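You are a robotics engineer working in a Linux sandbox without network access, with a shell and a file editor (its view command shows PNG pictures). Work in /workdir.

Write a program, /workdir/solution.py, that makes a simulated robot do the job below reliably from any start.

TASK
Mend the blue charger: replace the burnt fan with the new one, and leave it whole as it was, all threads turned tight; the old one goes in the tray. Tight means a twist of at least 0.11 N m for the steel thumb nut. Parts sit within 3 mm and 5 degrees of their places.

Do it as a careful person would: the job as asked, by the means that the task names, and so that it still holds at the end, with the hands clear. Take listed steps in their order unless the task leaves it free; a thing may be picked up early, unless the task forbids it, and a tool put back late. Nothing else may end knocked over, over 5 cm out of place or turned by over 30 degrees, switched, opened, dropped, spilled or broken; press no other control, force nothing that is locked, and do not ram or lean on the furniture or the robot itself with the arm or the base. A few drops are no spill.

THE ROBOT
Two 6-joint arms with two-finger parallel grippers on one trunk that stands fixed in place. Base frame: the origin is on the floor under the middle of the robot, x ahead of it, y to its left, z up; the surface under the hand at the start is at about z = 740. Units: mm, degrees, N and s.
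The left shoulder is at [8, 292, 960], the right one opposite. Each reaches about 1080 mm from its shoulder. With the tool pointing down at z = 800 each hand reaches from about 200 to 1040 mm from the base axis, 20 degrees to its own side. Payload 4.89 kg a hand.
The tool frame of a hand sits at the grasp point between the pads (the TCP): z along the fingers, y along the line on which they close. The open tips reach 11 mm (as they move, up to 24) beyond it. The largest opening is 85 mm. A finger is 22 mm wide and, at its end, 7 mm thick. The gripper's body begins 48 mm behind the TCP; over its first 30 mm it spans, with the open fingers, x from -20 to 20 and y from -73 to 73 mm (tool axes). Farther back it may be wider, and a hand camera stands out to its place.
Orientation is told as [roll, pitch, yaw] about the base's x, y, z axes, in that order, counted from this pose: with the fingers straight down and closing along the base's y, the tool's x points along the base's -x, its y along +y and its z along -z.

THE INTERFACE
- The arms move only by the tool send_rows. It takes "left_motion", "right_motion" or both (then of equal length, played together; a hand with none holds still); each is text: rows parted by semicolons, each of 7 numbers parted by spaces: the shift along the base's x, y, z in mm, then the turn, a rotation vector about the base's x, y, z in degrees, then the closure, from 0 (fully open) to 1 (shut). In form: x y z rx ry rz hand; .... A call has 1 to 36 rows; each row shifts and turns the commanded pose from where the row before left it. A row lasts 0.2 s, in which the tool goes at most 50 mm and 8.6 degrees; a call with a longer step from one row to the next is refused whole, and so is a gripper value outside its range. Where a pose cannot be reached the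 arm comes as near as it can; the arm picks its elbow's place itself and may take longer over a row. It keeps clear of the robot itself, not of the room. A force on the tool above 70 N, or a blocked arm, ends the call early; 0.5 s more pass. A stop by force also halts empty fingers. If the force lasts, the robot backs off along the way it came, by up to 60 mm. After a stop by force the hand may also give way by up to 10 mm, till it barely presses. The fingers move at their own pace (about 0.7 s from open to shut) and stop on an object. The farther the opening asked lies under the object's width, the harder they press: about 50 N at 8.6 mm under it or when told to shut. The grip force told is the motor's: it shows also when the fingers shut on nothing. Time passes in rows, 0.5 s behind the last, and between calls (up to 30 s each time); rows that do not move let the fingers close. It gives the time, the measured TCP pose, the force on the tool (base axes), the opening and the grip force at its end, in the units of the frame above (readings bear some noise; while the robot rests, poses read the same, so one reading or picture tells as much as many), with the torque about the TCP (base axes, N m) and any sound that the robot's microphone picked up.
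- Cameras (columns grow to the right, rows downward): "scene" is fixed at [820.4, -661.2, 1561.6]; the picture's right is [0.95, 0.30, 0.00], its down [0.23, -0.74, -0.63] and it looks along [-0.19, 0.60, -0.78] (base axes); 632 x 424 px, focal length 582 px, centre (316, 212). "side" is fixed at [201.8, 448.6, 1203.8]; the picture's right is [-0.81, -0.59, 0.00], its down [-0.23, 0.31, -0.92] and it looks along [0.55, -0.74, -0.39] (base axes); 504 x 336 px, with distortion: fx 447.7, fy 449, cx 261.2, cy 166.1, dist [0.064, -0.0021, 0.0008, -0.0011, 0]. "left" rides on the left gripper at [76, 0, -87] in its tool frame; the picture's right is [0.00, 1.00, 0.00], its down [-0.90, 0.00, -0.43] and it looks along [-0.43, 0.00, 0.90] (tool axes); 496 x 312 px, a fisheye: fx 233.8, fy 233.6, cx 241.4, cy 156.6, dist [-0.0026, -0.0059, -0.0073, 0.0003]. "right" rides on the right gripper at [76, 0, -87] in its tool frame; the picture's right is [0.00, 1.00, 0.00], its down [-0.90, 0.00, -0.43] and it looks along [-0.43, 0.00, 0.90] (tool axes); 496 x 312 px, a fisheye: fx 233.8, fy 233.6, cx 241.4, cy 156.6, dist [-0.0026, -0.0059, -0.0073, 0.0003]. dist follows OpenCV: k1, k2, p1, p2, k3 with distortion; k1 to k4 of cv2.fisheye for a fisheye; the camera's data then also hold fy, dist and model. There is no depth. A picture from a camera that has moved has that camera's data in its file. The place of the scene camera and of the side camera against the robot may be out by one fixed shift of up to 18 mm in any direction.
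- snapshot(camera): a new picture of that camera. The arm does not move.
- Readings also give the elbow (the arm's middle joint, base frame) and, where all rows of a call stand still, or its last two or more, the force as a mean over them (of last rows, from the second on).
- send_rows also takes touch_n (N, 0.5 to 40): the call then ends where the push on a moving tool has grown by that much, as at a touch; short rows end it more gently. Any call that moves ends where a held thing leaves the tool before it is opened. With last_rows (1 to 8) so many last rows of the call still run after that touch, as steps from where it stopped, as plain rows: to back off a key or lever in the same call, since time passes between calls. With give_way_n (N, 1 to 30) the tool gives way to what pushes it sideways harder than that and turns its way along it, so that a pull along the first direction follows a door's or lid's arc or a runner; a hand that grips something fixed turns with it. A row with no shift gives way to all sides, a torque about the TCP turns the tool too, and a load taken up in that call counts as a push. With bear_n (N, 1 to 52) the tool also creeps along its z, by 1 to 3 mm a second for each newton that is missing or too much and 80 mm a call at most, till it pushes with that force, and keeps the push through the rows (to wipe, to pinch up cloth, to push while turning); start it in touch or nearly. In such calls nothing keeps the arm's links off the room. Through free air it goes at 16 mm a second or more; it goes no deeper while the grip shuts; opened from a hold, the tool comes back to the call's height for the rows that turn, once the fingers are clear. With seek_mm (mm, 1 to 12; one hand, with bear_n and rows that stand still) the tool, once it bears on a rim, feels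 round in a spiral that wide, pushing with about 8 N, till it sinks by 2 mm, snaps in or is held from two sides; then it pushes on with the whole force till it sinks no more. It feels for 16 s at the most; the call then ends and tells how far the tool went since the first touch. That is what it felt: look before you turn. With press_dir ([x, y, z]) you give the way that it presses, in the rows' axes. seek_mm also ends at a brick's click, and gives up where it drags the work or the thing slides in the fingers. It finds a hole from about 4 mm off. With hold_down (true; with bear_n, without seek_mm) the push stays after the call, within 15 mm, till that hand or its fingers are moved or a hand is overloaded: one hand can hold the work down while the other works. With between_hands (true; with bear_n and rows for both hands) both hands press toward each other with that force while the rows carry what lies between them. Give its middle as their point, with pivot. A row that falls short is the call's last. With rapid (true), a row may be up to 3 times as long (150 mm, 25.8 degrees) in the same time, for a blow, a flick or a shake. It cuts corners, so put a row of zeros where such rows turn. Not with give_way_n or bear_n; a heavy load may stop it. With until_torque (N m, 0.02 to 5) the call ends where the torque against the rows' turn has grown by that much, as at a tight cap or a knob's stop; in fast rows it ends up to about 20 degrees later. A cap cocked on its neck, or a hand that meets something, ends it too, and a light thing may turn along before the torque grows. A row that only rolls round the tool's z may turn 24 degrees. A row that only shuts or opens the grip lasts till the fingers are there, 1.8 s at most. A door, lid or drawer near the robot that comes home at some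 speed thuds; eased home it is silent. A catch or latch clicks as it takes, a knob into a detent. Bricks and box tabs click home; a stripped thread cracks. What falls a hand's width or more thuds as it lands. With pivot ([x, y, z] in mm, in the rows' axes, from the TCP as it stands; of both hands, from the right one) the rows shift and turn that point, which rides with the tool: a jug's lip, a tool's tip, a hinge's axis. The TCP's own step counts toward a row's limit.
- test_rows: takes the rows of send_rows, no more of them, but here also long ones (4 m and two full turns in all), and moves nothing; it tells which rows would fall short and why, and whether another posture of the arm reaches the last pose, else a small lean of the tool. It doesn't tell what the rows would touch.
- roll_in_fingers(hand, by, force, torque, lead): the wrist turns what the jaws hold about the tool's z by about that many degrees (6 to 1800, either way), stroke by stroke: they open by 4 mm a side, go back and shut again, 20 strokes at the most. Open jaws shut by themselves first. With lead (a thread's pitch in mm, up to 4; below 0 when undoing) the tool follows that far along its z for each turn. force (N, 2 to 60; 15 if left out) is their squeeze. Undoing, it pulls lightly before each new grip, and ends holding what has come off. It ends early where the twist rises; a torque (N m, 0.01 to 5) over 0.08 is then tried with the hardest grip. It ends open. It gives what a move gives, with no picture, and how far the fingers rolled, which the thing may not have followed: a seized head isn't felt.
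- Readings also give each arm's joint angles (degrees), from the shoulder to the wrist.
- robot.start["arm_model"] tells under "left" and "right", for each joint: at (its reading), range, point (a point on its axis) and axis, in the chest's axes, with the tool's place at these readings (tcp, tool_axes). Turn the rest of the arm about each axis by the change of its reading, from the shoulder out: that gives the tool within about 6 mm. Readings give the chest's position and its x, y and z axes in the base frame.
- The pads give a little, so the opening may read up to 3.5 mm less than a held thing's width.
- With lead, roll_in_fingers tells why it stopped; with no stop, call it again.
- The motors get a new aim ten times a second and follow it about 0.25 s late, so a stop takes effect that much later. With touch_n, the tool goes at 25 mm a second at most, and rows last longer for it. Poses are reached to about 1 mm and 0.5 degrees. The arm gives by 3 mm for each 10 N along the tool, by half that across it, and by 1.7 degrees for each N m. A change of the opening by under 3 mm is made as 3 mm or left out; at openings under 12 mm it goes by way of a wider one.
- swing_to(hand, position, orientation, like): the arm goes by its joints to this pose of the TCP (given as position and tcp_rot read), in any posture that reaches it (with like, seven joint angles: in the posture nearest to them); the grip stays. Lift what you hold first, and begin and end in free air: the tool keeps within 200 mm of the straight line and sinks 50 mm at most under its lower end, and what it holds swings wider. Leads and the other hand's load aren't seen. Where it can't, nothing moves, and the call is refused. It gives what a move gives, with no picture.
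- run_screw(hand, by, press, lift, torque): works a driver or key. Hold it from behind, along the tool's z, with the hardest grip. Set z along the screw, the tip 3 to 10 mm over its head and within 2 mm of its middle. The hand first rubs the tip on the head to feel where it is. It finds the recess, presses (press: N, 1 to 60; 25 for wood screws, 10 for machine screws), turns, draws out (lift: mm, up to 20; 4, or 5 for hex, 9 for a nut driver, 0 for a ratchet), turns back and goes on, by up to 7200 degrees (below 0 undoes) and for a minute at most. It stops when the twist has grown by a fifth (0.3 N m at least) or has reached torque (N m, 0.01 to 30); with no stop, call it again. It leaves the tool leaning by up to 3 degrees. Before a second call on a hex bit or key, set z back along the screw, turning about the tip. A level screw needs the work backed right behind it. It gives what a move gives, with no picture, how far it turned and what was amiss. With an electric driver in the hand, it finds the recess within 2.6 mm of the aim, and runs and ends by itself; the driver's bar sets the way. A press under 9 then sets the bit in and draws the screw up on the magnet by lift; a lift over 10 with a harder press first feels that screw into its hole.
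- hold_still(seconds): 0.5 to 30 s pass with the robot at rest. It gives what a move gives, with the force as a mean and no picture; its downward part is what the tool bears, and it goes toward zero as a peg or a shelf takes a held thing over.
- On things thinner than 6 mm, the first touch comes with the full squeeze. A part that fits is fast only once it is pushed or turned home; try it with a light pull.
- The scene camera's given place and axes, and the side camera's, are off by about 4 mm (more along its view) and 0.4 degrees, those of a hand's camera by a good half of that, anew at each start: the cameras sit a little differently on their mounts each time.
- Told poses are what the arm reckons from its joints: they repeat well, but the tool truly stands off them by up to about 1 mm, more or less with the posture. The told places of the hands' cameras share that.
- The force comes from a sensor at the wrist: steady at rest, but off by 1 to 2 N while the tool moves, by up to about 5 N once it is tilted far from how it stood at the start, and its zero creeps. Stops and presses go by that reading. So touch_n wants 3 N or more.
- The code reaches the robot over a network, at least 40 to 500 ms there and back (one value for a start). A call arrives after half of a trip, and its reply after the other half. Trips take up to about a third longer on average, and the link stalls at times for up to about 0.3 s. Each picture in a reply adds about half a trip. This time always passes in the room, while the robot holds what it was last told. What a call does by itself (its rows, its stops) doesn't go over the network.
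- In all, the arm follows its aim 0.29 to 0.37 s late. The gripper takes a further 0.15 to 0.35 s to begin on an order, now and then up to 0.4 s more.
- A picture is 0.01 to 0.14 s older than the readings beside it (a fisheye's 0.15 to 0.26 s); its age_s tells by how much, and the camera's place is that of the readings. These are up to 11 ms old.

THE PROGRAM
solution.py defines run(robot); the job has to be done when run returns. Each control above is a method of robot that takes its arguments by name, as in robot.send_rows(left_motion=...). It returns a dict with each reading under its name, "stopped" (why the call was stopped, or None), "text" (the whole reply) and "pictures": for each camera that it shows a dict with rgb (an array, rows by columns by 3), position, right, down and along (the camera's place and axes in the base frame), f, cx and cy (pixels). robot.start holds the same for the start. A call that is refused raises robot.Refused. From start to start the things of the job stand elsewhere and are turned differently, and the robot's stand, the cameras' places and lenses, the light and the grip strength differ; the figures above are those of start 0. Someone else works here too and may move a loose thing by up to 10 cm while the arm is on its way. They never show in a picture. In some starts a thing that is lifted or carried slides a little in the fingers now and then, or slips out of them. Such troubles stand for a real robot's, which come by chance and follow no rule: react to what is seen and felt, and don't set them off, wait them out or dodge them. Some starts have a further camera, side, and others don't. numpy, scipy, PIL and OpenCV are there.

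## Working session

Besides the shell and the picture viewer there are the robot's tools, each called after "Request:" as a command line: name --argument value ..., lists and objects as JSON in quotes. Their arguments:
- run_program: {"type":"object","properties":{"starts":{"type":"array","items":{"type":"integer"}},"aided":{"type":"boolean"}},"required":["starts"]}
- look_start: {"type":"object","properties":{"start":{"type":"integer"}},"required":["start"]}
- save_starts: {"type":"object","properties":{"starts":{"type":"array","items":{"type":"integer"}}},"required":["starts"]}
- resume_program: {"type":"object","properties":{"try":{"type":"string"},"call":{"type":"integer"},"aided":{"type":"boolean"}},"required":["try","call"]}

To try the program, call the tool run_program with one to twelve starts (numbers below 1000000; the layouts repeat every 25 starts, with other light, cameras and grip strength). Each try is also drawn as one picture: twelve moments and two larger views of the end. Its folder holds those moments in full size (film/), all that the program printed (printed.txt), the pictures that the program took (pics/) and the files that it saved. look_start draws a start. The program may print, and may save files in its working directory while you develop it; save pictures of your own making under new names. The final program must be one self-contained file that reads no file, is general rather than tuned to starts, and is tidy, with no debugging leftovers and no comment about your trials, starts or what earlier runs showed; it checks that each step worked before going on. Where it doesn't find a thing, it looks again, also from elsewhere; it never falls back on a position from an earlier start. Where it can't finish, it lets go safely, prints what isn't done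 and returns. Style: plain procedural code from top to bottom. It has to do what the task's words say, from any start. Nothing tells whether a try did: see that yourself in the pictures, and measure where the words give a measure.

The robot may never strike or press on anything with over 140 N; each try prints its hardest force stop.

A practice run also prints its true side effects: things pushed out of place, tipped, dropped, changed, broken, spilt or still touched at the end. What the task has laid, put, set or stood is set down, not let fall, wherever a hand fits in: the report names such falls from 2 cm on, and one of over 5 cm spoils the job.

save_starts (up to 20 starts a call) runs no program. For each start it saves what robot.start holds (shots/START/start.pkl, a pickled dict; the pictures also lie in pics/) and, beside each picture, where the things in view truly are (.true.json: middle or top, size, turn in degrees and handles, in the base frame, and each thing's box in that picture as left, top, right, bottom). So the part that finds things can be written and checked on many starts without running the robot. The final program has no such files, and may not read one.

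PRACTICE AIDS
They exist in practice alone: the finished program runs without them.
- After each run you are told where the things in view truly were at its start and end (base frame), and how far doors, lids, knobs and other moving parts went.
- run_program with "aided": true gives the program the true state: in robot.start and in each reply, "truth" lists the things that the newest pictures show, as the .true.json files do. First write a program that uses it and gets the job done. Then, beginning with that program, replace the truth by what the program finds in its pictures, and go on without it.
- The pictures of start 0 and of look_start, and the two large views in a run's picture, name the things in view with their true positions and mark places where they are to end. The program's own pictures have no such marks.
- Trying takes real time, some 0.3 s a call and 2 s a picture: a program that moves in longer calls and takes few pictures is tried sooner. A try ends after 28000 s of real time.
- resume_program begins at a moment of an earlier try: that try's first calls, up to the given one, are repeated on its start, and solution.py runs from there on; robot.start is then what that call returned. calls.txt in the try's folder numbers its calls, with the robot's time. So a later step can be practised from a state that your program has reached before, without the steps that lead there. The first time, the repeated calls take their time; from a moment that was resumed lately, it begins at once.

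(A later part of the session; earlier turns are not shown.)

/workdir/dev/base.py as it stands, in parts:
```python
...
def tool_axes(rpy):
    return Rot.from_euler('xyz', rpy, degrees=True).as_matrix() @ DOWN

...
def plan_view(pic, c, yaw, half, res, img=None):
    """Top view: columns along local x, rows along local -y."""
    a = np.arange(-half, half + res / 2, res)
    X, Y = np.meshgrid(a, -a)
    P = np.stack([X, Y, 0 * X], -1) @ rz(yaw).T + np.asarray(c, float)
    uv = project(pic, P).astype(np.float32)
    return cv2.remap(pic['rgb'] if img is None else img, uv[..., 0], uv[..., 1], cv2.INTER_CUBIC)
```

Request:
run_program --starts '[0]' --aided true

```text
start 0: the program ran to its end; ended at 136 s after 81 calls; force stops 0; side effects: none; picture: runs/008_start0/film.png
truly, at the start (base frame, mm): blue charger middle [622.0, -146.0, 795.0], turned -86.0 degrees; new fan middle [823.0, -61.0, 754.0], turned -100.0 degrees; white dust filter middle [622.0, -146.0, 828.0], turned -86.0 degrees; grey finger guard middle [622.0, -146.0, 837.0], turned -86.0 degrees; steel thumb nut middle [595.0, -122.0, 848.0], turned -86.0 degrees; steel thumb nut middle [648.0, -169.0, 848.0], turned -86.0 degrees; burnt fan middle [622.0, -150.0, 810.0], turned -86.0 degrees; tray top [709.0, 40.0, 746.0], turned -90.0 degrees; silver finned converter middle [694.0, 161.0, 752.0], turned 3.0 degrees; tray middle [709.0, 40.0, 754.0], turned -90.0 degrees; brown return box right front ear middle [607.0, 250.0, 741.0], turned to -0.0 degrees (shut 90.0, open 0.0); brown return box right side middle [676.0, 250.0, 741.0], turned to 0.0 degrees (shut 90.0, open 0.0); brown return box right back ear middle [743.0, 250.0, 741.0], turned to 0.0 degrees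 (shut 90.0, open 0.0); brown return box inner wall middle [563.0, 350.0, 741.0], turned to 0.0 degrees (shut 90.0, open 0.0); brown return box wall top middle [585.0, 350.0, 741.0], turned to -0.0 degrees (shut 90.0, open 0.0); brown return box front wall middle [607.0, 350.0, 741.0], turned to -0.0 degrees (shut 90.0, open 0.0)
truly, at the end (base frame, mm): blue charger middle [622.0, -146.0, 795.0], turned -86.0 degrees; new fan middle [823.0, -61.0, 754.0], turned -100.0 degrees; white dust filter middle [622.0, -146.0, 828.0], turned -86.0 degrees; grey finger guard middle [622.0, -146.0, 837.0], turned -86.0 degrees; steel thumb nut middle [595.0, -122.0, 848.0], turned -86.0 degrees; steel thumb nut middle [648.0, -169.0, 848.0], turned -86.0 degrees; burnt fan middle [622.0, -150.0, 810.0], turned -86.0 degrees; tray top [709.0, 40.0, 746.0], turned -90.0 degrees; tray middle [709.0, 40.0, 754.0], turned -90.0 degrees; fan leaflet middle [1015.0, -146.0, 874.0], turned -93.0 degrees; silver finned converter middle [694.0, 161.0, 752.0], turned 3.0 degrees; brown return box right back ear middle [743.0, 250.0, 741.0], turned to 0.0 degrees (shut 90.0, open 0.0); brown return box right lid wing middle [809.0, 260.0, 741.0], turned to 0.0 degrees (shut 90.0, open 0.0); brown return box right side middle [676.0, 250.0, 741.0], turned to 0.0 degrees (shut 90.0, open 0.0); brown return box left front ear middle [606.0, 451.0, 741.0], turned to -0.0 degrees (shut 90.0, open 0.0); brown return box inner wall middle [563.0, 350.0, 741.0], turned to 0.0 degrees (shut 90.0, open 0.0)
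truly, parts that move: brown return box right front ear turns from 90 (shut) to 0 (open) degrees: -0 at the start, -0 to -0 on the way, -0 at the end; brown return box right side turns from 90 (shut) to 0 (open) degrees: 0 at the start, 0 to 0 on the way, 0 at the end; brown return box right back ear turns from 90 (shut) to 0 (open) degrees: 0 at the start, 0 to 0 on the way, 0 at the end; brown return box inner wall turns from 90 (shut) to 0 (open) degrees: 0 at the start, 0 to 0 on the way, 0 at the end; brown return box wall top turns from 90 (shut) to 0 (open) degrees: -0 at the start, -0 to -0 on the way, -0 at the end; brown return box front wall turns from 90 (shut) to 0 (open) degrees: -0 at the start, -0 to -0 on the way, -0 at the end; brown return box right lid wing turns from 90 (shut) to 0 (open) degrees: 0 at the start, 0 to 0 on the way, 0 at the end; brown return box back wall turns from 90 (shut) to 0 (open) degrees: 0 at the start, 0 to 0 on the way, 0 at the end
clock: 4.3
left_position: [555.6, 73.8, 1023.6]
left_tcp_rot: [0.0, 0.0, 0.1]
left_force: [0.1, 0.2, 0.2]
left_ft_torque: [-0.02, 0.02, -0.01]
left_grip_width: 85.1
left_finger_force: 0.0
left_joint angles: [22.2, 15.2, 0.0, 90.2, 105.5, 90.0, 22.2]
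left_elbow: [160.9, 370.8, 1370.0]
right_position: [708.1, 39.8, 897.1]
right_tcp_rot: [0.0, -0.1, 90.1]
right_force: [-0.2, -0.4, 0.0]
right_ft_torque: [0.04, -0.04, 0.0]
right_grip_width: 85.1
right_finger_force: 0.1
right_joint angles: [25.6, 46.4, 0.0, 60.5, 106.9, 89.9, -64.5]
right_elbow: [335.0, -281.1, 1253.0]
right hand out of reach, approached as far as the arm can: row 1 (row 1: the arm would meet the other arm; short by 32.0 mm and 0.0 degrees)
right joints allow a turn about the tool's z of: [240.0, -110.0]
chest position: [-0.0, 0.0, 960.0]
chest axes: [[1.0, 0.0, 0.0], [0.0, 1.0, 0.0], [0.0, 0.0, 1.0]]
clock: 15.2 | right_position: [708.5, 39.7, 830.3] | right_tcp_rot: [-0.4, -0.3, 89.8] | right_force: [0.1, -0.3, 0.3] | right_ft_torque: [0.03, 0.01, 0.01] | right_grip_width: 85.1 | right_finger_force: 0.0 | right_joint angles: [25.6, 49.8, 0.0, 64.7, 115.0, 89.9, -64.2] | right joints allow a turn about the tool's z of: [240.0, -110.0]
```

```bash
cd /workdir; grep -v '^left\|^chest' runs/008_start0/printed.txt | cut -c1-400; python3 -c "
import pickle,numpy as np
np.set_printoptions(precision=2,suppress=True,linewidth=200)
L=pickle.load(open('runs/008_start0/log.pkl','rb'))
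for tag in ['long','short','loop','slow','dither']:
    E=np.array([np.array(p)-c-[750,-100,900] for t,c,p,r in L if t==tag]); A=np.array([r for t,c,p,r in L if t==tag])
    print(tag,E.mean(0),E.std(0),A.mean(0),A.std(0)); print(E.T)
print([ (t,p) for t,c,p,r in L[:7]])
"
```

```text
clock: 4.3
right_position: [708.1, 39.8, 897.1]
right_tcp_rot: [0.0, -0.1, 90.1]
right_force: [-0.2, -0.4, 0.0]
right_ft_torque: [0.04, -0.04, 0.0]
right_grip_width: 85.1
right_finger_force: 0.1
right_joint angles: [25.6, 46.4, 0.0, 60.5, 106.9, 89.9, -64.5]
right_elbow: [335.0, -281.1, 1253.0]
right hand out of reach, approached as far as the arm can: row 1 (row 1: the arm would meet the other arm; short by 32.0 mm and 0.0 degrees)
right joints allow a turn about the tool's z of: [240.0, -110.0]
clock: 15.2 | right_position: [708.5, 39.7, 830.3] | right_tcp_rot: [-0.4, -0.3, 89.8] | right_force: [0.1, -0.3, 0.3] | right_ft_torque: [0.03, 0.01, 0.01] | right_grip_width: 85.1 | right_finger_force: 0.0 | right_joint angles: [25.6, 49.8, 0.0, 64.7, 115.0, 89.9, -64.2] | right joints allow a turn about the tool's z of: [240.0, -110.0]
long [ 0.67  0.11 -0.12] [0.32 0.32 0.32] [ 0.2   0.25 90.3 ] [0.   0.05 0.  ]
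[[ 0.09  1.    0.7   0.64  0.92  0.55  0.46  0.33  0.87  0.25  1.09  1.05  0.37  1.04]
 [-0.09 -0.59  0.02  0.45  0.04 -0.06  0.16  0.55 -0.26 -0.13  0.6   0.24  0.46  0.21]
 [-0.13 -0.01 -0.52  0.1   0.31  0.16  0.31 -0.1  -0.32 -0.33  0.22 -0.29 -0.81 -0.27]]
short [ 0.61  0.29 -0.16] [0.37 0.3  0.1 ] [ 0.2   0.22 90.3 ] [0.   0.04 0.  ]
[[ 0.93  0.66  0.76  1.07  0.37  1.11  0.22  0.13  0.49  0.96  1.03  0.62  0.09  0.09]
 [ 0.4  -0.07  0.53  0.08  0.2   0.72 -0.11  0.13  0.4   0.24 -0.3   0.65  0.6   0.56]
 [-0.27 -0.17 -0.37 -0.27 -0.07 -0.17  0.03 -0.07 -0.17 -0.17 -0.17 -0.17 -0.07 -0.17]]
loop [0.65 0.42 0.22] [0.28 0.26 0.28] [ 0.2  0.2 90.3] [0. 0. 0.]
[[ 0.49  0.97 -0.04  0.72  0.84  0.66  1.    0.25  0.9   0.67  0.76  0.58  0.86  0.49]
 [ 0.48  0.15  0.48  0.01  0.54  0.56  0.26  0.12  0.85  0.28  0.07  0.66  0.64  0.73]
 [ 0.33  0.23 -0.17  0.13 -0.17  0.03 -0.07  0.53  0.53  0.53 -0.17  0.53  0.53  0.23]]
slow [-0.02 -0.34  0.17] [0.43 0.53 0.19] [ 0.2  0.2 90.3] [0. 0. 0.]
[[ 0.42  0.68  0.01  0.51  0.16  0.05 -0.14  0.27 -0.34 -0.42 -0.16  0.07 -0.31 -1.08]
 [ 0.46  0.26 -0.02  0.    0.16 -0.26 -0.15  0.15 -0.99 -0.42 -1.07 -1.13 -0.8  -1.02]
 [ 0.13  0.23 -0.07  0.23  0.23  0.23 -0.17  0.63  0.33  0.03  0.13  0.33  0.13  0.03]]
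dither [-0.63 -0.93  0.05] [0.28 0.24 0.18] [ 0.2   0.21 90.3 ] [0.   0.03 0.  ]
[[-0.64 -1.04 -0.59 -0.54 -0.58 -1.18 -0.15 -0.85 -0.48 -0.56 -0.84 -0.16 -0.75 -0.44]
 [-0.73 -1.41 -1.39 -0.7  -0.9  -1.15 -0.75 -0.58 -0.88 -0.79 -0.9  -1.01 -0.83 -0.93]
 [ 0.13 -0.17 -0.07 -0.07  0.03  0.03 -0.17  0.43  0.23  0.33 -0.07  0.03  0.13 -0.17]]
[('zero', [750.8, -100.3, 900.2]), ('long', [754.2, -107.0, 886.1]), ('wait', [754.3, -106.9, 886.2]), ('long', [740.6, -98.1, 898.6]), ('wait', [740.5, -98.1, 898.4]), ('long', [743.5, -90.6, 899.4]), ('wait', [743.5, -90.6, 899.5])]
```

```bash
cd /workdir; python3 -c "
import pickle,numpy as np
np.set_printoptions(precision=2,suppress=True,linewidth=200)
L=pickle.load(open('runs/008_start0/log.pkl','rb'))
for t,c,p,r in L[17:]:
    if t!='loop': print(t,c+[750,-100,900],p)
"
```

```text
long [765.06 -68.11 893.87] [766.1, -67.9, 893.6]
short [765.17 -68.3  893.87] [766.1, -67.9, 893.6]
short [765.64 -68.63 893.87] [766.3, -68.7, 893.7]
short [765.14 -68.23 893.87] [765.9, -67.7, 893.5]
short [764.83 -67.78 893.87] [765.9, -67.7, 893.6]
short [764.63 -68.2  893.87] [765.0, -68.0, 893.8]
short [764.99 -68.52 893.87] [766.1, -67.8, 893.7]
short [764.88 -68.89 893.87] [765.1, -69.0, 893.9]
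short [764.97 -69.13 893.87] [765.1, -69.0, 893.8]
short [764.61 -68.6  893.87] [765.1, -68.2, 893.7]
short [764.14 -68.44 893.87] [765.1, -68.2, 893.7]
short [764.07 -67.9  893.87] [765.1, -68.2, 893.7]
short [763.98 -67.75 893.87] [764.6, -67.1, 893.7]
short [764.51 -67.8  893.87] [764.6, -67.2, 893.8]
short [764.51 -67.76 893.87] [764.6, -67.2, 893.7]
slow [765.28 -65.56 893.87] [765.7, -65.1, 894.0]
slow [765.02 -65.46 893.87] [765.7, -65.2, 894.1]
slow [765.39 -65.38 893.87] [765.4, -65.4, 893.8]
slow [765.29 -65.   893.87] [765.8, -65.0, 894.1]
slow [765.84 -65.16 893.87] [766.0, -65.0, 894.1]
slow [765.95 -64.74 893.87] [766.0, -65.0, 894.1]
slow [765.84 -64.25 893.87] [765.7, -64.4, 893.7]
slow [766.23 -64.35 893.87] [766.5, -64.2, 894.5]
slow [765.64 -64.51 893.87] [765.3, -65.5, 894.2]
slow [765.82 -64.78 893.87] [765.4, -65.2, 893.9]
slow [766.36 -65.23 893.87] [766.2, -66.3, 894.0]
slow [765.83 -65.37 893.87] [765.9, -66.5, 894.2]
slow [765.81 -64.8  893.87] [765.5, -65.6, 894.0]
slow [765.58 -65.08 893.87] [764.5, -66.1, 893.9]
dither [766.04 -65.07 893.87] [765.4, -65.8, 894.0]
dither [766.64 -65.29 893.87] [765.6, -66.7, 893.7]
dither [767.09 -64.91 893.87] [766.5, -66.3, 893.8]
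dither [767.64 -64.4  893.87] [767.1, -65.1, 893.8]
dither [768.08 -64.7  893.87] [767.5, -65.6, 893.9]
dither [768.28 -64.45 893.87] [767.1, -65.6, 893.9]
dither [768.15 -63.95 893.87] [768.0, -64.7, 893.7]
dither [768.25 -64.32 893.87] [767.4, -64.9, 894.3]
dither [768.28 -64.82 893.87] [767.8, -65.7, 894.1]
dither [768.36 -65.41 893.87] [767.8, -66.2, 894.2]
dither [768.94 -65.3  893.87] [768.1, -66.2, 893.8]
dither [768.56 -65.09 893.87] [768.4, -66.1, 893.9]
dither [768.65 -64.97 893.87] [767.9, -65.8, 894.0]
dither [768.14 -64.97 893.87] [767.7, -65.9, 893.7]
```

```bash
cd /workdir/dev; cat > t3.py <<'EOF'
from base import *
from scipy.optimize import least_squares
np.set_printoptions(precision=3,suppress=True,linewidth=200)
M=pickle.load(open('../shots/0/start.pkl','rb'))['arm_model']['right']
def fk(q):
    p=np.array(M['tcp'],float);A=np.array(M['tool_axes']).T
    for j in range(6,-1,-1):
        if j==2: continue
        R=Rot.from_rotvec(np.array(M['axis'][j])*(q[j]-M['at'][j]),degrees=True).as_matrix()
        p=M['point'][j]+R@(p-M['point'][j]);A=R@A
    return p+[0,0,960],A
def ik(p,r):
    def f(x):
        q=np.insert(x,2,0);pp,A=fk(q)
        return np.r_[pp-p,300*Rot.from_matrix(A@tool_axes(r).T).as_rotvec()]
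    return least_squares(f,[15,45,60,110,90,-75]).x
L=pickle.load(open('../runs/008_start0/log.pkl','rb'))
Q=np.array([ik(np.array(p),[0.2,0.23,90.3]) for t,c,p,r in L])
for j in range(3):
    best=sorted([(-abs(np.exp(2j*np.pi*Q[:,j]/s).mean()),s) for s in np.arange(0.03,0.15,0.0001)])[:3]
    print(j,np.array(best).round(4).tolist())
print(Q[17:32])
EOF
python3 t3.py
```

```text
0 [[-0.3297, 0.0647], [-0.3296, 0.0648], [-0.3285, 0.0892]]
1 [[-0.2844, 0.1481], [-0.2842, 0.148], [-0.2836, 0.1482]]
2 [[-0.2837, 0.1223], [-0.2835, 0.1224], [-0.2814, 0.1222]]
[[ 16.78   45.933  61.833 107.504  90.166 -73.525]
 [ 16.78   45.933  61.833 107.504  90.166 -73.525]
 [ 16.72   45.902  61.874 107.514  90.167 -73.585]
 [ 16.799  45.924  61.864 107.526  90.166 -73.506]
 [ 16.799  45.919  61.857 107.514  90.166 -73.506]
 [ 16.797  45.771  62.095 107.604  90.166 -73.508]
 [ 16.787  45.934  61.814 107.487  90.166 -73.518]
 [ 16.724  45.714  62.184 107.636  90.167 -73.581]
 [ 16.724  45.719  62.191 107.648  90.167 -73.581]
 [ 16.78   45.776  62.102 107.616  90.166 -73.525]
 [ 16.78   45.776  62.102 107.616  90.166 -73.525]
 [ 16.78   45.776  62.102 107.616  90.166 -73.525]
 [ 16.869  45.783  62.09  107.61   90.166 -73.436]
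 [ 16.862  45.772  62.095 107.604  90.166 -73.443]
 [ 16.862  45.776  62.102 107.616  90.166 -73.443]]
```

```bash
cd /workdir/dev; cat > t4.py <<'EOF'
from base import *
# rough mount correction for start 0, then rectified close-ups to read off sizes
def fix(p):
    p=dict(p); 
    A=np.array([p['right'],p['down'],p['along']])
    fw=np.array([p['along'][0],p['along'][1],0]); fw/=np.linalg.norm(fw)
    p['position']=p['position']+3.0*fw+0.9*p['right']*0
    return p
ims=[]
R6='../runs/006_start0/';R7='../runs/007_start0/'
for f,c,half,res in [(R7+'bare1',[621.3,-145.9,798],100,0.25),(R7+'bare4',[621.3,-145.9,798],100,0.25),(R6+'guard_mat1',[750.5,-300,750],40,0.1),(R6+'filter_mat1',[750,-200,752],40,0.1)]:
    d=pickle.load(open(f+'.pkl','rb'))
    im=plan_view(fix(d['pic']),c,-86,half,res)[...,::-1].copy()
    st=10 if half>50 else 5
    for v in range(-half,half+1,st):
        k=int((v+half)/res)
        cv2.line(im,(k,395),(k,405),(0,0,255),1); cv2.line(im,(395,k),(405,k),(0,0,255),1)
    ims.append(im)
cv2.imwrite('../v/a.png',np.vstack([np.hstack(ims[:2])[150:650],np.hstack(ims[2:])[50:750]]))
EOF
python3 t4.py
```

```text
(no output)
```

View /workdir/v/a.png

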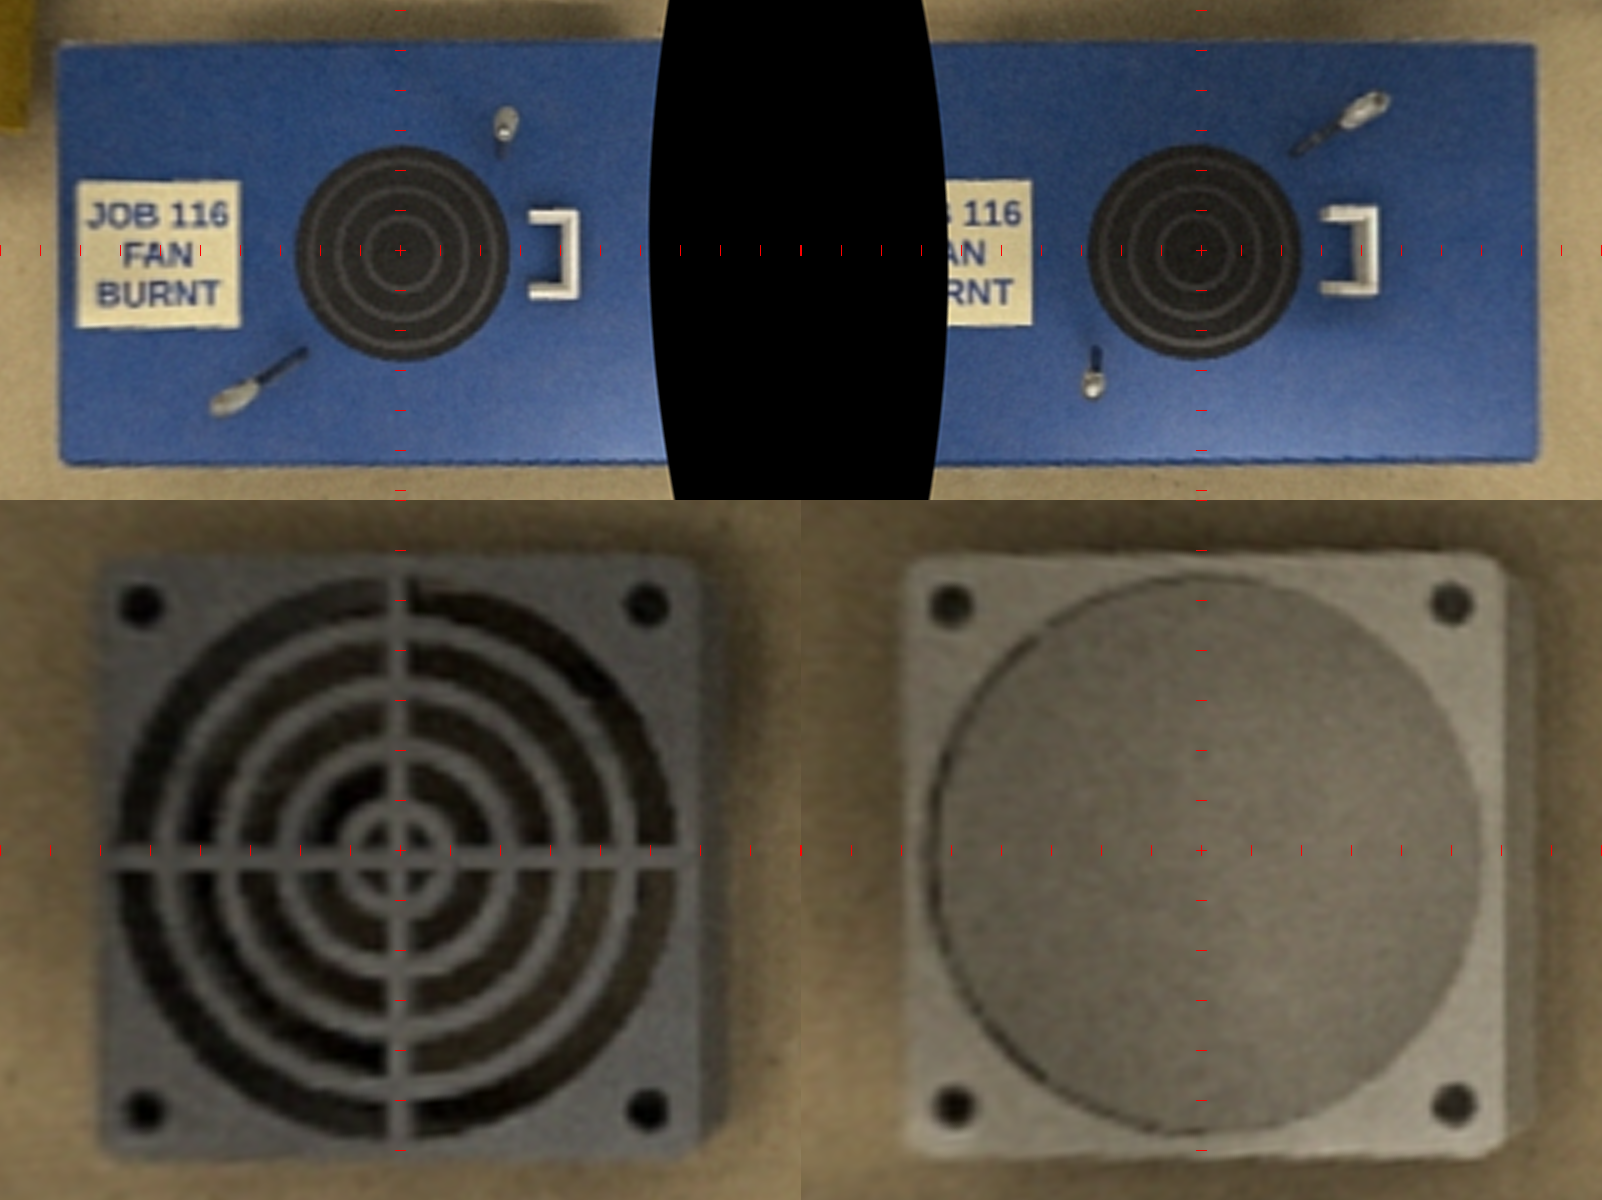

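```bash
cd /workdir/dev; cat > p1_head.py <<'EOF'
"""Replace the burnt fan of the blue charger, with the right arm and its hand camera.

Lengths are in mm and angles in degrees. A pose is a pair (place, axes). The frame of a
part lies in the middle of its underside, that of the charger in the middle of its top;
x points to the plug and its socket.
"""
import math

import cv2
import numpy as np
from scipy.optimize import least_squares
from scipy.spatial.transform import Rotation

MAT_Z = 742.0
DECK_Z = MAT_Z + 56.0
STUD_Z = DECK_Z + 51.5
STUDS = ((-25.0, -25.0, 0.0), (25.0, 25.0, 0.0))
HEIGHT = {'old fan': 25.0, 'new fan': 25.0, 'filter': 10.0, 'guard': 8.0, 'nut': 14.0, 'charger': 0.0, 'tray': 24.0}
SEAT_Z = {'old fan': DECK_Z, 'new fan': DECK_Z, 'filter': DECK_Z + 25, 'guard': DECK_Z + 35, 'nut': DECK_Z + 43}
TRAVEL_Z = 900.0
TOOL_DOWN = np.diag([-1.0, 1.0, -1.0])

state = {}


class Failed(Exception):
    """A step could not be done."""


# ---------------------------------------------------------------- geometry

def turn(rotvec):
    return Rotation.from_rotvec(np.asarray(rotvec, float), degrees=True).as_matrix()


def turn_of(axes):
    return Rotation.from_matrix(axes).as_rotvec(degrees=True)


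def about_z(angle):
    return turn([0, 0, angle])


def wrap(angle, period=360.0):
    return (angle + period / 2) % period - period / 2


def flat_pose(x, y, z, yaw):
    return np.array([x, y, z], float), about_z(yaw)


def yaw_of(pose):
    return math.degrees(math.atan2(pose[1][1, 0], pose[1][0, 0]))


def tilt_of(pose):
    return math.degrees(math.acos(min(1.0, abs(pose[1][2, 2]))))


def place(pose, points):
    return np.asarray(points, float) @ pose[1].T + pose[0]


def local(pose, points):
    return (np.asarray(points, float) - pose[0]) @ pose[1]


def compose(a, b):
    return place(a, b[0]), a[1] @ b[1]


def relative(a, b):
    """Pose b in the frame of pose a."""
    return local(a, b[0]), a[1].T @ b[1]


def tip_reach(width):
    """How far the finger tips stand beyond the TCP at this opening."""
    return float(np.interp(width, [0, 18, 25, 40, 60, 70, 85], [23.7, 23.6, 23.3, 21.9, 18.4, 15.8, 11.0]))

EOF
cat > p3_vision.py <<'EOF'

# ---------------------------------------------------------------- cameras

def mounted(picture, mount):
    """The camera of a picture, put right by the mount's error (shift, turn; camera axes)."""
    axes = Rotation.from_matrix(np.array([picture['right'], picture['down'], picture['along']]).T).as_matrix()
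    return {'pose': (np.array(picture['position']) + axes @ mount[:3], axes @ turn(mount[3:])),
            'focal': np.array([picture['f'], picture.get('fy', picture['f'])]),
            'centre': np.array([picture['cx'], picture['cy']]),
            'fisheye': picture.get('model') == 'fisheye',
            'dist': np.array(picture.get('dist', np.zeros(5)), float)}


def make_view(picture, tool, width, mount):
    """A picture with its camera, the hand's pose and the channels that edges are sought in."""
    view = mounted(picture, mount)
    rgb = picture['rgb'].astype(np.float32)
    smooth = cv2.GaussianBlur(rgb, (0, 0), 0.6)
    grey = smooth.mean(2)
    view.update(picture=picture, tool=tool, width=width, rgb=rgb,
                channels=np.dstack([grey, smooth[..., 2] - smooth[..., 0], smooth[..., 1] - grey]))
    return view


def project(view, points):
    q = local(view['pose'], points)
    k = view['dist']
    if view['fisheye']:
        r = np.hypot(q[..., 0], q[..., 1]) + 1e-9
        t = np.arctan2(r, q[..., 2])
        s = t * t
        scale = np.where(t < 1.4, t * (1 + s * (k[0] + s * (k[1] + s * (k[2] + s * k[3])))), 9.0) / r
        uv = q[..., :2] * scale[..., None]
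    else:
        uv = q[..., :2] / np.maximum(q[..., 2:], 1.0)
        u, v = uv[..., 0], uv[..., 1]
        s = np.minimum(u * u + v * v, 3.0)
        radial = 1 + s * (k[0] + s * (k[1] + s * k[4]))
        uv = np.stack([u * radial + 2 * k[2] * u * v + k[3] * (s + 2 * u * u),
                       v * radial + k[2] * (s + 2 * v * v) + 2 * k[3] * u * v], -1)
    return uv * view['focal'] + view['centre']


def sample(image, uv):
    uv = uv.astype(np.float32)
    return cv2.remap(image, uv[..., 0], uv[..., 1], cv2.INTER_CUBIC, borderMode=cv2.BORDER_REPLICATE)


def behind_box(view, points, pose, low, high):
    """Which points a box (corners low and high in the frame of pose) hides from the camera."""
    eye = local(pose, view['pose'][0])
    ray = local(pose, points) - eye
    ray = np.where(np.abs(ray) < 1e-9, 1e-9, ray)
    a, b = (np.array(low) - eye) / ray, (np.array(high) - eye) / ray
    enter, leave = np.minimum(a, b).max(-1), np.maximum(a, b).min(-1)
    return (enter < leave) & (enter < 1) & (leave > 0)


def visible(view, points, boxes=()):
    """Which points lie in the picture, with neither the gripper nor one of the boxes before them."""
    uv = project(view, points)
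    rows, cols = view['rgb'].shape[:2]
    seen = (uv[..., 0] > 4) & (uv[..., 0] < cols - 5) & (uv[..., 1] > 4) & (uv[..., 1] < rows - 5)
    seen &= np.linalg.norm((uv - view['centre']) / view['focal'], axis=-1) < 1.0
    gap, tip = view['width'] / 2 - 0.5, tip_reach(view['width']) + 2
    hand = [((-13, gap, -50), (13, gap + 12, tip)), ((-21, gap + 3, -70), (21, 82, tip - 30))]
    hand += [((a[0], -b[1], a[2]), (b[0], -a[1], b[2])) for a, b in hand] + [((-24, -82, -90), (24, 82, -40))]
    for box in [(view['tool'], low, high) for low, high in hand] + list(boxes):
        seen &= ~behind_box(view, points, *box)
    return seen


def plane_grid(pose, half, step):
    """Points of a square patch of a pose's xy plane; x runs along the columns, y along the rows."""
    ticks = np.arange(-half, half + step / 2, step)
    x, y = np.meshgrid(ticks, ticks)
    return place(pose, np.stack([x, y, np.zeros_like(x)], -1))


# ---------------------------------------------------------------- edge models
# A row of a model is one point of an edge: place (3), normal in the part's plane (2), how the
# picture changes along that normal, and when the edge counts.

BRIGHTER, DARKER, LESS_BLUE, BLUER, ANY_CHANGE = range(5)
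ALWAYS, WALL_HIDDEN, WALL_SEEN = range(3)


def ring(x, y, z, radius, change, when=ALWAYS, count=None):
    a = np.linspace(0, 2 * math.pi, count or max(14, int(3.5 * radius)), endpoint=False) + 0.1
    return np.array([[x + radius * c, y + radius * s, z, c, s, change, when] for c, s in zip(np.cos(a), np.sin(a))])


def frame(x0, x1, y0, y1, z, change, when=ALWAYS, corner=3.0):
    rows = []
    for x in np.arange(x0 + corner, x1 - corner + 0.01, 2.0):
        rows += [[x, y0, z, 0, -1, change, when], [x, y1, z, 0, 1, change, when]]
    for y in np.arange(y0 + corner, y1 - corner + 0.01, 2.0):
        rows += [[x0, y, z, -1, 0, change, when], [x1, y, z, 1, 0, change, when]]
    return np.array(rows)


def corner_holes(z):
    return np.vstack([ring(x, y, z, 2.2, BRIGHTER, count=20) for x in (-25, 25) for y in (-25, 25)])


def grille(z):
    rows = np.vstack([ring(0, 0, z, r + side, DARKER if side > 0 else BRIGHTER) for r in (11, 17, 23) for side in (-1, 1)])
    rows = rows[np.abs(rows[:, :2]).min(1) > 2.5]
    bars = []
    for along in (-26, -20, -14, -8, 8, 14, 20, 26):
        for side in (-1, 1):
            bars += [[along, side, z, 0, side, DARKER, ALWAYS], [side, along, z, side, 0, DARKER, ALWAYS]]
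    return np.vstack([rows, bars])


MODELS = {
    'charger': np.vstack([frame(-85, 85, -52, 52, 0, LESS_BLUE, WALL_HIDDEN, 5), frame(-81, -40.5, -18, 18, 0, BLUER)]),
    'vent': ring(0, 0, 0, 27, BLUER),
    'guard': np.vstack([corner_holes(8), grille(8)]),
    'filter': np.vstack([corner_holes(10), frame(-30, 30, -30, 30, 10, ANY_CHANGE, WALL_HIDDEN, 5)]),
    'new fan': np.vstack([corner_holes(25), ring(0, 0, 25, 11.5, LESS_BLUE)]),
    'old fan': corner_holes(25),
    'nut': np.vstack([ring(0, 0, 14, 2.4, BRIGHTER, count=20), ring(0, 0, 14, 8, ANY_CHANGE, WALL_HIDDEN)]),
}


def match_edges(view, model, pose, reach, boxes=()):
    """Seek each model point's edge in the picture, within reach pixels along its normal.

    Gives the rows of the model that are in sight, their pixels, the normals there and the edges' strengths."""
    points = place(pose, model[:, :3])
    normals = np.column_stack([model[:, 3:5], np.zeros(len(model))]) @ pose[1].T
    facing = np.sum((view['pose'][0] - points) * normals, 1)
    use = visible(view, points + 1.5 * normals, boxes) & visible(view, points - 1.5 * normals, boxes)
    use &= np.choose(model[:, 6].astype(int), [True, facing < 0, facing > 10])
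    model, points, normals = model[use], points[use], normals[use]
    if not len(model):
        return model, np.zeros((0, 2)), np.zeros((0, 2)), np.zeros(0)
    uv = project(view, points)
    across = (project(view, points + 0.2 * np.cross(pose[1][:, 2], normals)) - uv)[:, ::-1] * [1, -1]
    across *= np.sign(np.sum(across * (project(view, points + 0.2 * normals) - uv), 1))[:, None]
    across /= np.linalg.norm(across, axis=1, keepdims=True) + 1e-12
    steps = np.arange(-reach - 0.75, reach + 0.76, 0.25)
    profile = sample(view['channels'], uv[:, None] + steps[None, :, None] * across[:, None])
    slope = profile[:, 4:] - profile[:, :-4]
    steps = steps[2:-2]
    any_change = np.sqrt(slope[..., 0] ** 2 + slope[..., 1] ** 2)
    response = np.choose(model[:, 5:6].astype(int), [slope[..., 0], -slope[..., 0], -slope[..., 1], slope[..., 1], any_change])
    peak = (response[:, 1:-1] >= response[:, :-2]) & (response[:, 1:-1] >= response[:, 2:])
    score = np.where(peak, response[:, 1:-1] * (1 - 0.4 * (steps[1:-1] / reach) ** 2), 0)
    best, rows = score.argmax(1) + 1, np.arange(len(model))
    before, top, after = (response[rows, best + k] for k in (-1, 0, 1))
    shift = steps[best] + 0.25 * np.clip(0.5 * (after - before) / (2 * top - before - after + 1e-6), -1, 1)
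    return model, uv + shift[:, None] * across, across, np.where(score.max(1) > 0, top, 0)


def misses(view, pose, matches):
    """How far, in pixels, the model's points lie from the edges matched to them."""
    model, pixels, across, _ = matches
    return np.sum((project(view, place(pose, model[:, :3])) - pixels) * across, 1)


def nudged(pose, change):
    return pose[0] + change[:3], turn(change[3:]) @ pose[1]


def fit_edges(view, model, pose, spread, boxes=(), reaches=(5, 3, 2, 2)):
    """Fit a pose to the picture. spread tells how far it may be off: three shifts, three turns.

    Gives the pose, the share of the points in sight that found their edge, and their number."""
    spread = np.maximum(np.array(spread, float), 1e-3)
    change = np.zeros(6)
    for reach in reaches:
        matches = match_edges(view, model, nudged(pose, change), reach, boxes)
        if len(matches[0]) < 8:
            return pose, 0.0, 0
        trust = np.clip(matches[3] / 8, 0, 1) ** 2
        for width in (reach, 0.6 * reach, 0.45 * reach):
            miss = misses(view, nudged(pose, change), matches)
            jacobian = np.column_stack([(misses(view, nudged(pose, change + 0.01 * e), matches) - miss) / 0.01 for e in np.eye(6)])
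            weight = trust * np.clip(1 - (miss / (1.5 * width)) ** 2, 0, 1) ** 2 / 0.4 ** 2
            normal = jacobian.T @ (weight[:, None] * jacobian) + np.diag(spread ** -2)
            change -= np.linalg.solve(normal, jacobian.T @ (weight * miss) + change / spread ** 2)
    pose = nudged(pose, change)
    good = (np.abs(misses(view, pose, matches)) < 0.8) & (matches[3] > 2)
    return pose, float(good.mean()), int(good.sum())

EOF
cat > lib.py <<'EOF'
import pickle,glob,os
_d=os.path.dirname(os.path.abspath(__file__))
for f in ['p1_head.py','p2_motion.py','p3_vision.py','p4_find.py']:
    if os.path.exists(_d+'/'+f): exec(compile(open(_d+'/'+f).read(),f,'exec'))
np.set_printoptions(precision=2,suppress=True,linewidth=200)
def load(f,mount=np.zeros(6)):
    d=pickle.load(open(f,'rb')); r=d['read']
    tool=(np.array(r['right_position']),Rotation.from_euler('xyz',r['right_tcp_rot'],degrees=True).as_matrix()@TOOL_DOWN)
    v=make_view(d['pic'],tool,r['right_grip_width'],mount); v['truth']=d.get('truth'); v['tag']=d.get('tag'); v['extra']=d
    return v
def draw(view,items,sc=3,box=None):
    im=cv2.resize((255*(view['rgb'][...,::-1]/255)**0.75).astype(np.uint8),None,fx=sc,fy=sc,interpolation=cv2.INTER_CUBIC)
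    for model,pose,boxes in items:
        m=match_edges(view,model,pose,2,boxes)
        if not len(m[0]): continue
        e=misses(view,pose,m); uv=project(view,place(pose,m[0][:,:3]))
        for u,x,s in zip(uv,e,m[3]):
            cv2.circle(im,tuple(int(round(t)) for t in (u+0.5)*sc-0.5),1,(0,255,0) if abs(x)<0.8 and s>2 else (0,0,255),-1)
    if box: im=im[box[1]*sc:box[3]*sc,box[0]*sc:box[2]*sc]
    return np.ascontiguousarray(im)
def sheet(ims,cols,out='/workdir/v/a.png'):
    ims=list(ims)
    while len(ims)%cols: ims.append(ims[0]*0)
    cv2.imwrite(out,np.vstack([np.hstack(ims[k:k+cols]) for k in range(0,len(ims),cols)]))
EOF
cat > t5.py <<'EOF'
from lib import *
R7='../runs/007_start0/'
mount=np.array([0,2.7,1.3,0,0,0.])
model=np.vstack([MODELS['charger'],MODELS['vent']])
pose=flat_pose(621.3,-145.9,798,-86)
for it in range(3):
    V=[load(R7+'bare%d.pkl'%k,mount) for k in range(7)]
    Ms=[]
    for v in V:
        p,q,n=fit_edges(v,model,pose,[3,3,2,0,0,2])
        if it==2: print(p[0],round(yaw_of(p),2),round(q,2),n)
        Ms.append(match_edges(v,model,p,2))
    def res(x):
        P=flat_pose(x[6],x[7],798,x[8])
        return np.concatenate([misses(mounted(v['picture'],x[:6]),P,m)*(m[3]>5) for v,m in zip(V,Ms)]+[x[:3]/2.5,x[3:6]/0.25])
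    s=least_squares(res,np.r_[mount,pose[0][:2],yaw_of(pose)],loss='soft_l1',f_scale=0.3)
    mount=s.x[:6]; pose=flat_pose(s.x[6],s.x[7],798,s.x[8])
    print(s.x,np.sqrt(np.mean(s.fun**2)))
np.save('mount0.npy',mount)
for v,m in zip(V,Ms):
    v=mounted(v['picture'],mount)
    e=misses(v,pose,m); M=m[0]
    sc=np.sum((project(v,place(pose,M[:,:3]+np.c_[M[:,3:5],0*M[:,0]]))-project(v,place(pose,M[:,:3])))*m[2],1)
    e=-e/sc
    out=[]
    for nm,k in [('x-',M[:,0]==-85),('x+',M[:,0]==85),('y-',M[:,1]==-52),('y+',M[:,1]==52),('lx-',(M[:,0]==-81)&(M[:,3]==-1)),('lx+',M[:,0]==-40.5),('ly-',M[:,1]==-18),('ly+',M[:,1]==18),('vent',abs(np.hypot(M[:,0],M[:,1])-27)<.01)]:
        out.append('%s %5.2f(%.2f)'%(nm,np.median(e[k]),np.std(e[k])) if k.sum()>3 else '%s     -      '%nm)
    print(' '.join(out))
EOF
python3 t5.py
```

```text
[  -0.19    2.61    5.24   -0.31    0.06   -0.01  620.68 -145.56  -85.72] 0.7038584652766444
[  -0.2     2.41    5.15   -0.36    0.07   -0.03  620.67 -145.53  -85.7 ] 0.7192578890295976
[ 620.79 -145.91  798.26] -85.7 0.88 370
[ 620.58 -145.    798.03] -85.69 0.85 298
[ 620.9  -146.09  800.24] -85.73 0.86 321
[ 620.57 -145.43  798.07] -85.92 0.69 289
[ 620.59 -146.47  797.08] -85.79 0.86 270
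[ 621.12 -145.64  797.97] -85.37 0.7 293
[ 620.61 -145.99  798.06] -85.64 0.87 366
[  -0.2     2.36    5.13   -0.38    0.07   -0.02  620.68 -145.52  -85.71] 0.7308329655019083
x- -0.05(0.23) x+  0.48(0.10) y-  0.05(0.12) y+  0.14(0.31) lx- -0.52(0.15) lx+ -0.16(0.20) ly- -0.29(0.11) ly+  0.19(0.09) vent -0.63(0.44)
x-  0.67(0.10) x+     -       y-  0.16(0.09) y+  0.04(0.29) lx-  0.19(0.07) lx+ -0.47(0.09) ly- -0.08(0.11) ly+ -0.13(0.12) vent -0.57(0.79)
x-  0.73(0.15) x+     -       y-  0.50(0.16) y+  0.79(0.23) lx- -0.04(0.08) lx+ -0.73(0.11) ly- -0.23(0.17) ly+  0.26(0.15) vent -0.57(0.66)
x-  0.03(0.13) x+ -0.38(0.12) y-  0.73(0.15) y+  0.14(0.17) lx- -0.85(0.10) lx+  0.02(0.13) ly- -0.99(0.09) ly+  0.74(0.15) vent -0.56(0.70)
x-     -       x+  0.06(0.14) y-  0.14(0.09) y+ -0.23(0.21) lx-     -       lx+  1.40(0.05) ly- -0.30(0.08) ly+ -0.14(0.07) vent -0.65(0.55)
x- -0.25(0.19) x+ -0.07(0.10) y- -0.25(0.35) y+  1.22(0.29) lx- -1.05(0.18) lx+  0.36(0.09) ly-  0.17(0.13) ly+ -0.32(0.12) vent -0.62(0.31)
x- -0.21(0.21) x+  0.55(0.07) y-  0.08(0.11) y+ -0.10(0.31) lx- -0.93(0.10) lx+  0.17(0.14) ly- -0.06(0.12) ly+ -0.08(0.11) vent -0.60(0.36)
```

```bash
cd /workdir/dev; cat > t6.py <<'EOF'
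from lib import *
R7='../runs/007_start0/'
mount=np.load('mount0.npy'); pose=flat_pose(620.68,-145.52,798,-85.7)
model=np.vstack([MODELS['charger'],MODELS['vent']])
V=[load(R7+'bare%d.pkl'%k,mount) for k in range(7)]
for v in V:
    o=[]
    for ch in (BLUER,BRIGHTER):
        M=ring(0,0,0,27,ch); m=match_edges(v,M,pose,3); e=-misses(v,pose,m)
        A=np.c_[m[2],np.ones(len(e))]; c=np.linalg.lstsq(A,e,rcond=None)[0]; o.append((c.round(2).tolist(),round(np.std(e-A@c),2)))
    print(o)
v=V[1]; im=v['rgb'].astype(np.uint8)
a=cv2.resize(im[30:190,170:330,::-1],None,fx=5,fy=5,interpolation=cv2.INTER_NEAREST)
c=np.clip(128+2*(v['rgb'][...,2]-v['rgb'][...,0]),0,255).astype(np.uint8)
b=cv2.cvtColor(cv2.resize(c[30:190,170:330],None,fx=5,fy=5,interpolation=cv2.INTER_NEAREST),cv2.COLOR_GRAY2BGR)
sheet([a,b],2)
EOF
python3 t6.py
```

```text
[([-0.24, 0.74, -0.81], np.float64(0.25)), ([-0.23, 0.8, -0.75], np.float64(0.2))]
[([0.14, 1.44, -0.9], np.float64(0.22)), ([0.18, 1.49, -0.86], np.float64(0.17))]
[([-0.19, 0.93, -0.7], np.float64(0.23)), ([-0.15, 0.98, -0.67], np.float64(0.19))]
[([0.47, 1.29, -0.87], np.float64(0.22)), ([0.52, 1.3, -0.89], np.float64(0.19))]
[([0.16, 1.04, -0.94], np.float64(0.23)), ([0.07, 1.06, -0.95], np.float64(0.18))]
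[([0.11, 0.37, -0.87], np.float64(0.22)), ([0.04, 0.4, -0.83], np.float64(0.2))]
[([0.02, 0.68, -0.83], np.float64(0.23)), ([0.01, 0.7, -0.8], np.float64(0.19))]
```

View /workdir/v/a.png

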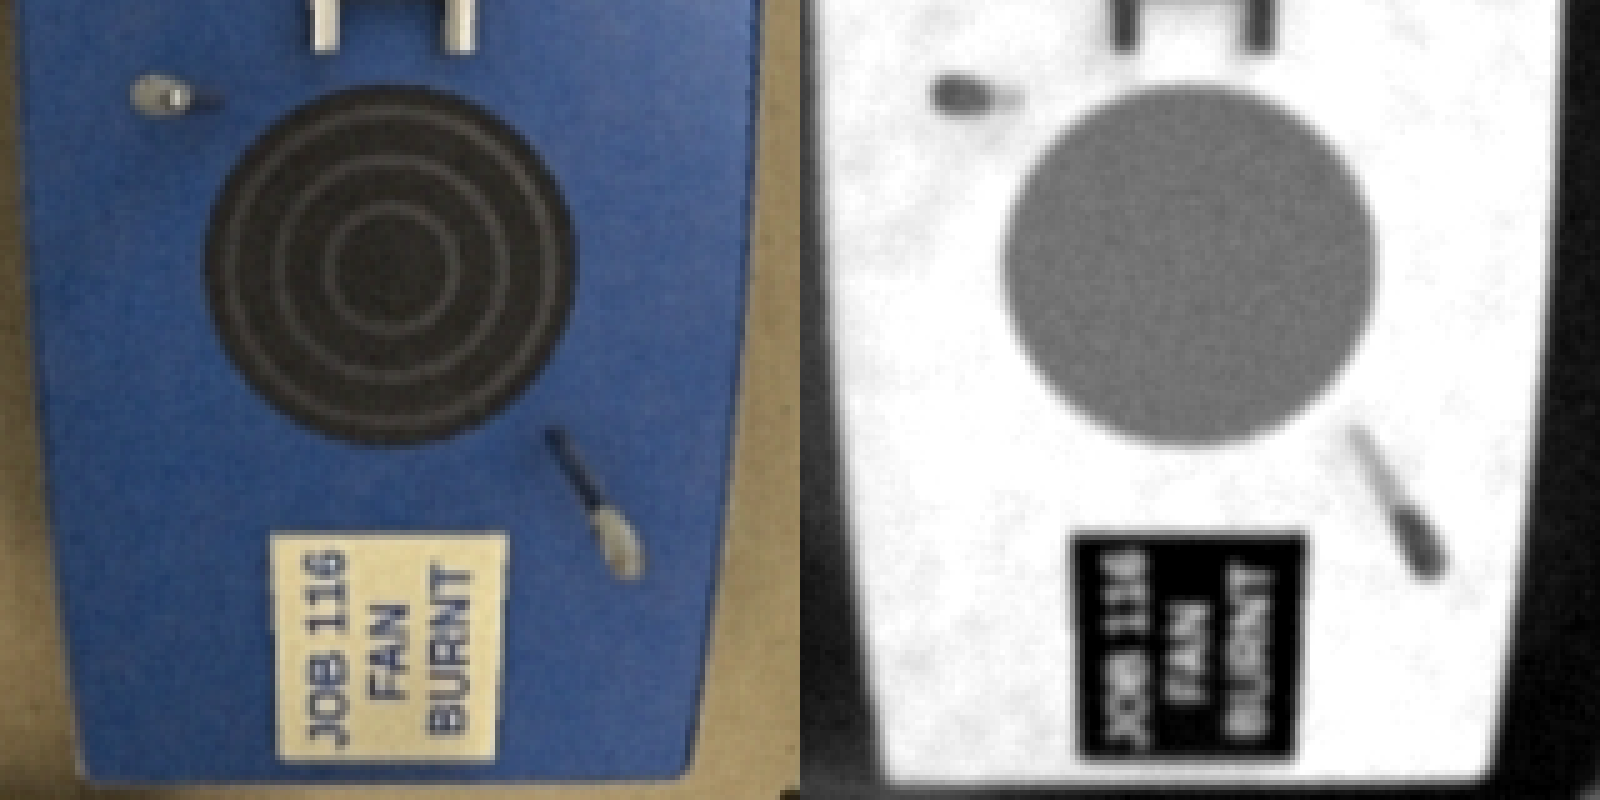

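```bash
cd /workdir/dev; cat > t7.py <<'EOF'
from lib import *
R7='../runs/007_start0/'
mount=np.load('mount0.npy'); pose=flat_pose(620.68,-145.52,798,-85.7)
model=np.vstack([MODELS['charger'],MODELS['vent']])
V=[load(R7+'bare%d.pkl'%k,mount) for k in range(7)]
Ms=[match_edges(v,model,pose,3) for v in V]
names=['x-','x+','y','lx-','lx+','ly','vent']
def groups(M):
    return np.array([M[:,0]==-85,M[:,0]==85,abs(M[:,1])==52,(M[:,0]==-81)&(M[:,3]==-1),M[:,0]==-40.5,abs(M[:,1])==18,abs(np.hypot(M[:,0],M[:,1])-27)<.01]).T*1.0
def res(x,detail=False):
    P=flat_pose(x[6],x[7],798,x[8]); out=[]
    for v,m in zip(V,Ms):
        M=m[0].copy(); G=groups(M); d=G@x[9:16]; M[:,:2]+=M[:,3:5]*d[:,None]
        M[:,2]+=G[:,:3].sum(1)*x[16]+G[:,3:6].sum(1)*x[17]
        e=misses(mounted(v['picture'],x[:6]),P,(M,)+m[1:])*(m[3]>5); out.append(e)
        if detail:
            Mo=m[0]; G=np.c_[G[:,:2],Mo[:,1]==-52,Mo[:,1]==52,G[:,3:]]
            print(' '.join('%5.2f(%.2f)'%(np.median(e[g>0]),np.std(e[g>0])) if g.sum()>3 else '     -     ' for g in G.T))
    return np.concatenate(out+[x[:3]/2.5,x[3:6]/0.25,x[16:18]/3])
s=least_squares(res,np.r_[mount,pose[0][:2],yaw_of(pose),np.zeros(9)],loss='soft_l1',f_scale=0.3)
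print(s.x[:9],dict(zip(names+['zo','zl'],s.x[9:].round(2))),np.sqrt(np.mean(s.fun**2)))
res(s.x,True)
np.save('mount0.npy',s.x[:6])
EOF
python3 t7.py
```

```text
[  -0.58    2.53    3.92   -0.2     0.17   -0.07  620.74 -145.41  -85.65] {'x-': np.float64(2.53), 'x+': np.float64(2.09), 'y': np.float64(1.69), 'lx-': np.float64(-0.41), 'lx+': np.float64(0.1), 'ly': np.float64(0.03), 'vent': np.float64(-0.47), 'zo': np.float64(-3.71), 'zl': np.float64(-0.36)} 0.36262998675284736
-0.44(0.17)  0.31(0.12)  0.15(0.15)  0.10(0.37)  0.05(0.11)  0.11(0.20) -0.12(0.23)  0.05(0.30)
-0.11(0.09)      -      -0.10(0.12)  0.27(0.34) -0.37(0.07)  0.13(0.11) -0.01(0.16) -0.08(0.30)
 0.23(0.12) -0.18(0.21) -0.11(0.15) -0.14(0.27)  0.08(0.06)  0.18(0.10) -0.09(0.22)  0.04(0.26)
 0.12(0.14) -0.08(0.16) -0.45(0.21) -0.09(0.16) -0.12(0.16)  0.29(0.16)  0.09(0.36) -0.09(0.36)
     -      -0.14(0.13) -0.11(0.13)  0.62(0.24)      -      -0.53(0.07)  0.08(0.22)  0.03(0.27)
 0.26(0.18) -0.26(0.13)  0.12(0.24) -0.95(0.36)  0.11(0.16) -0.02(0.16) -0.01(0.27)  0.01(0.37)
-0.42(0.14)  0.15(0.13)  0.04(0.15)  0.33(0.36)  0.35(0.08) -0.22(0.14) -0.02(0.14) -0.02(0.24)
```

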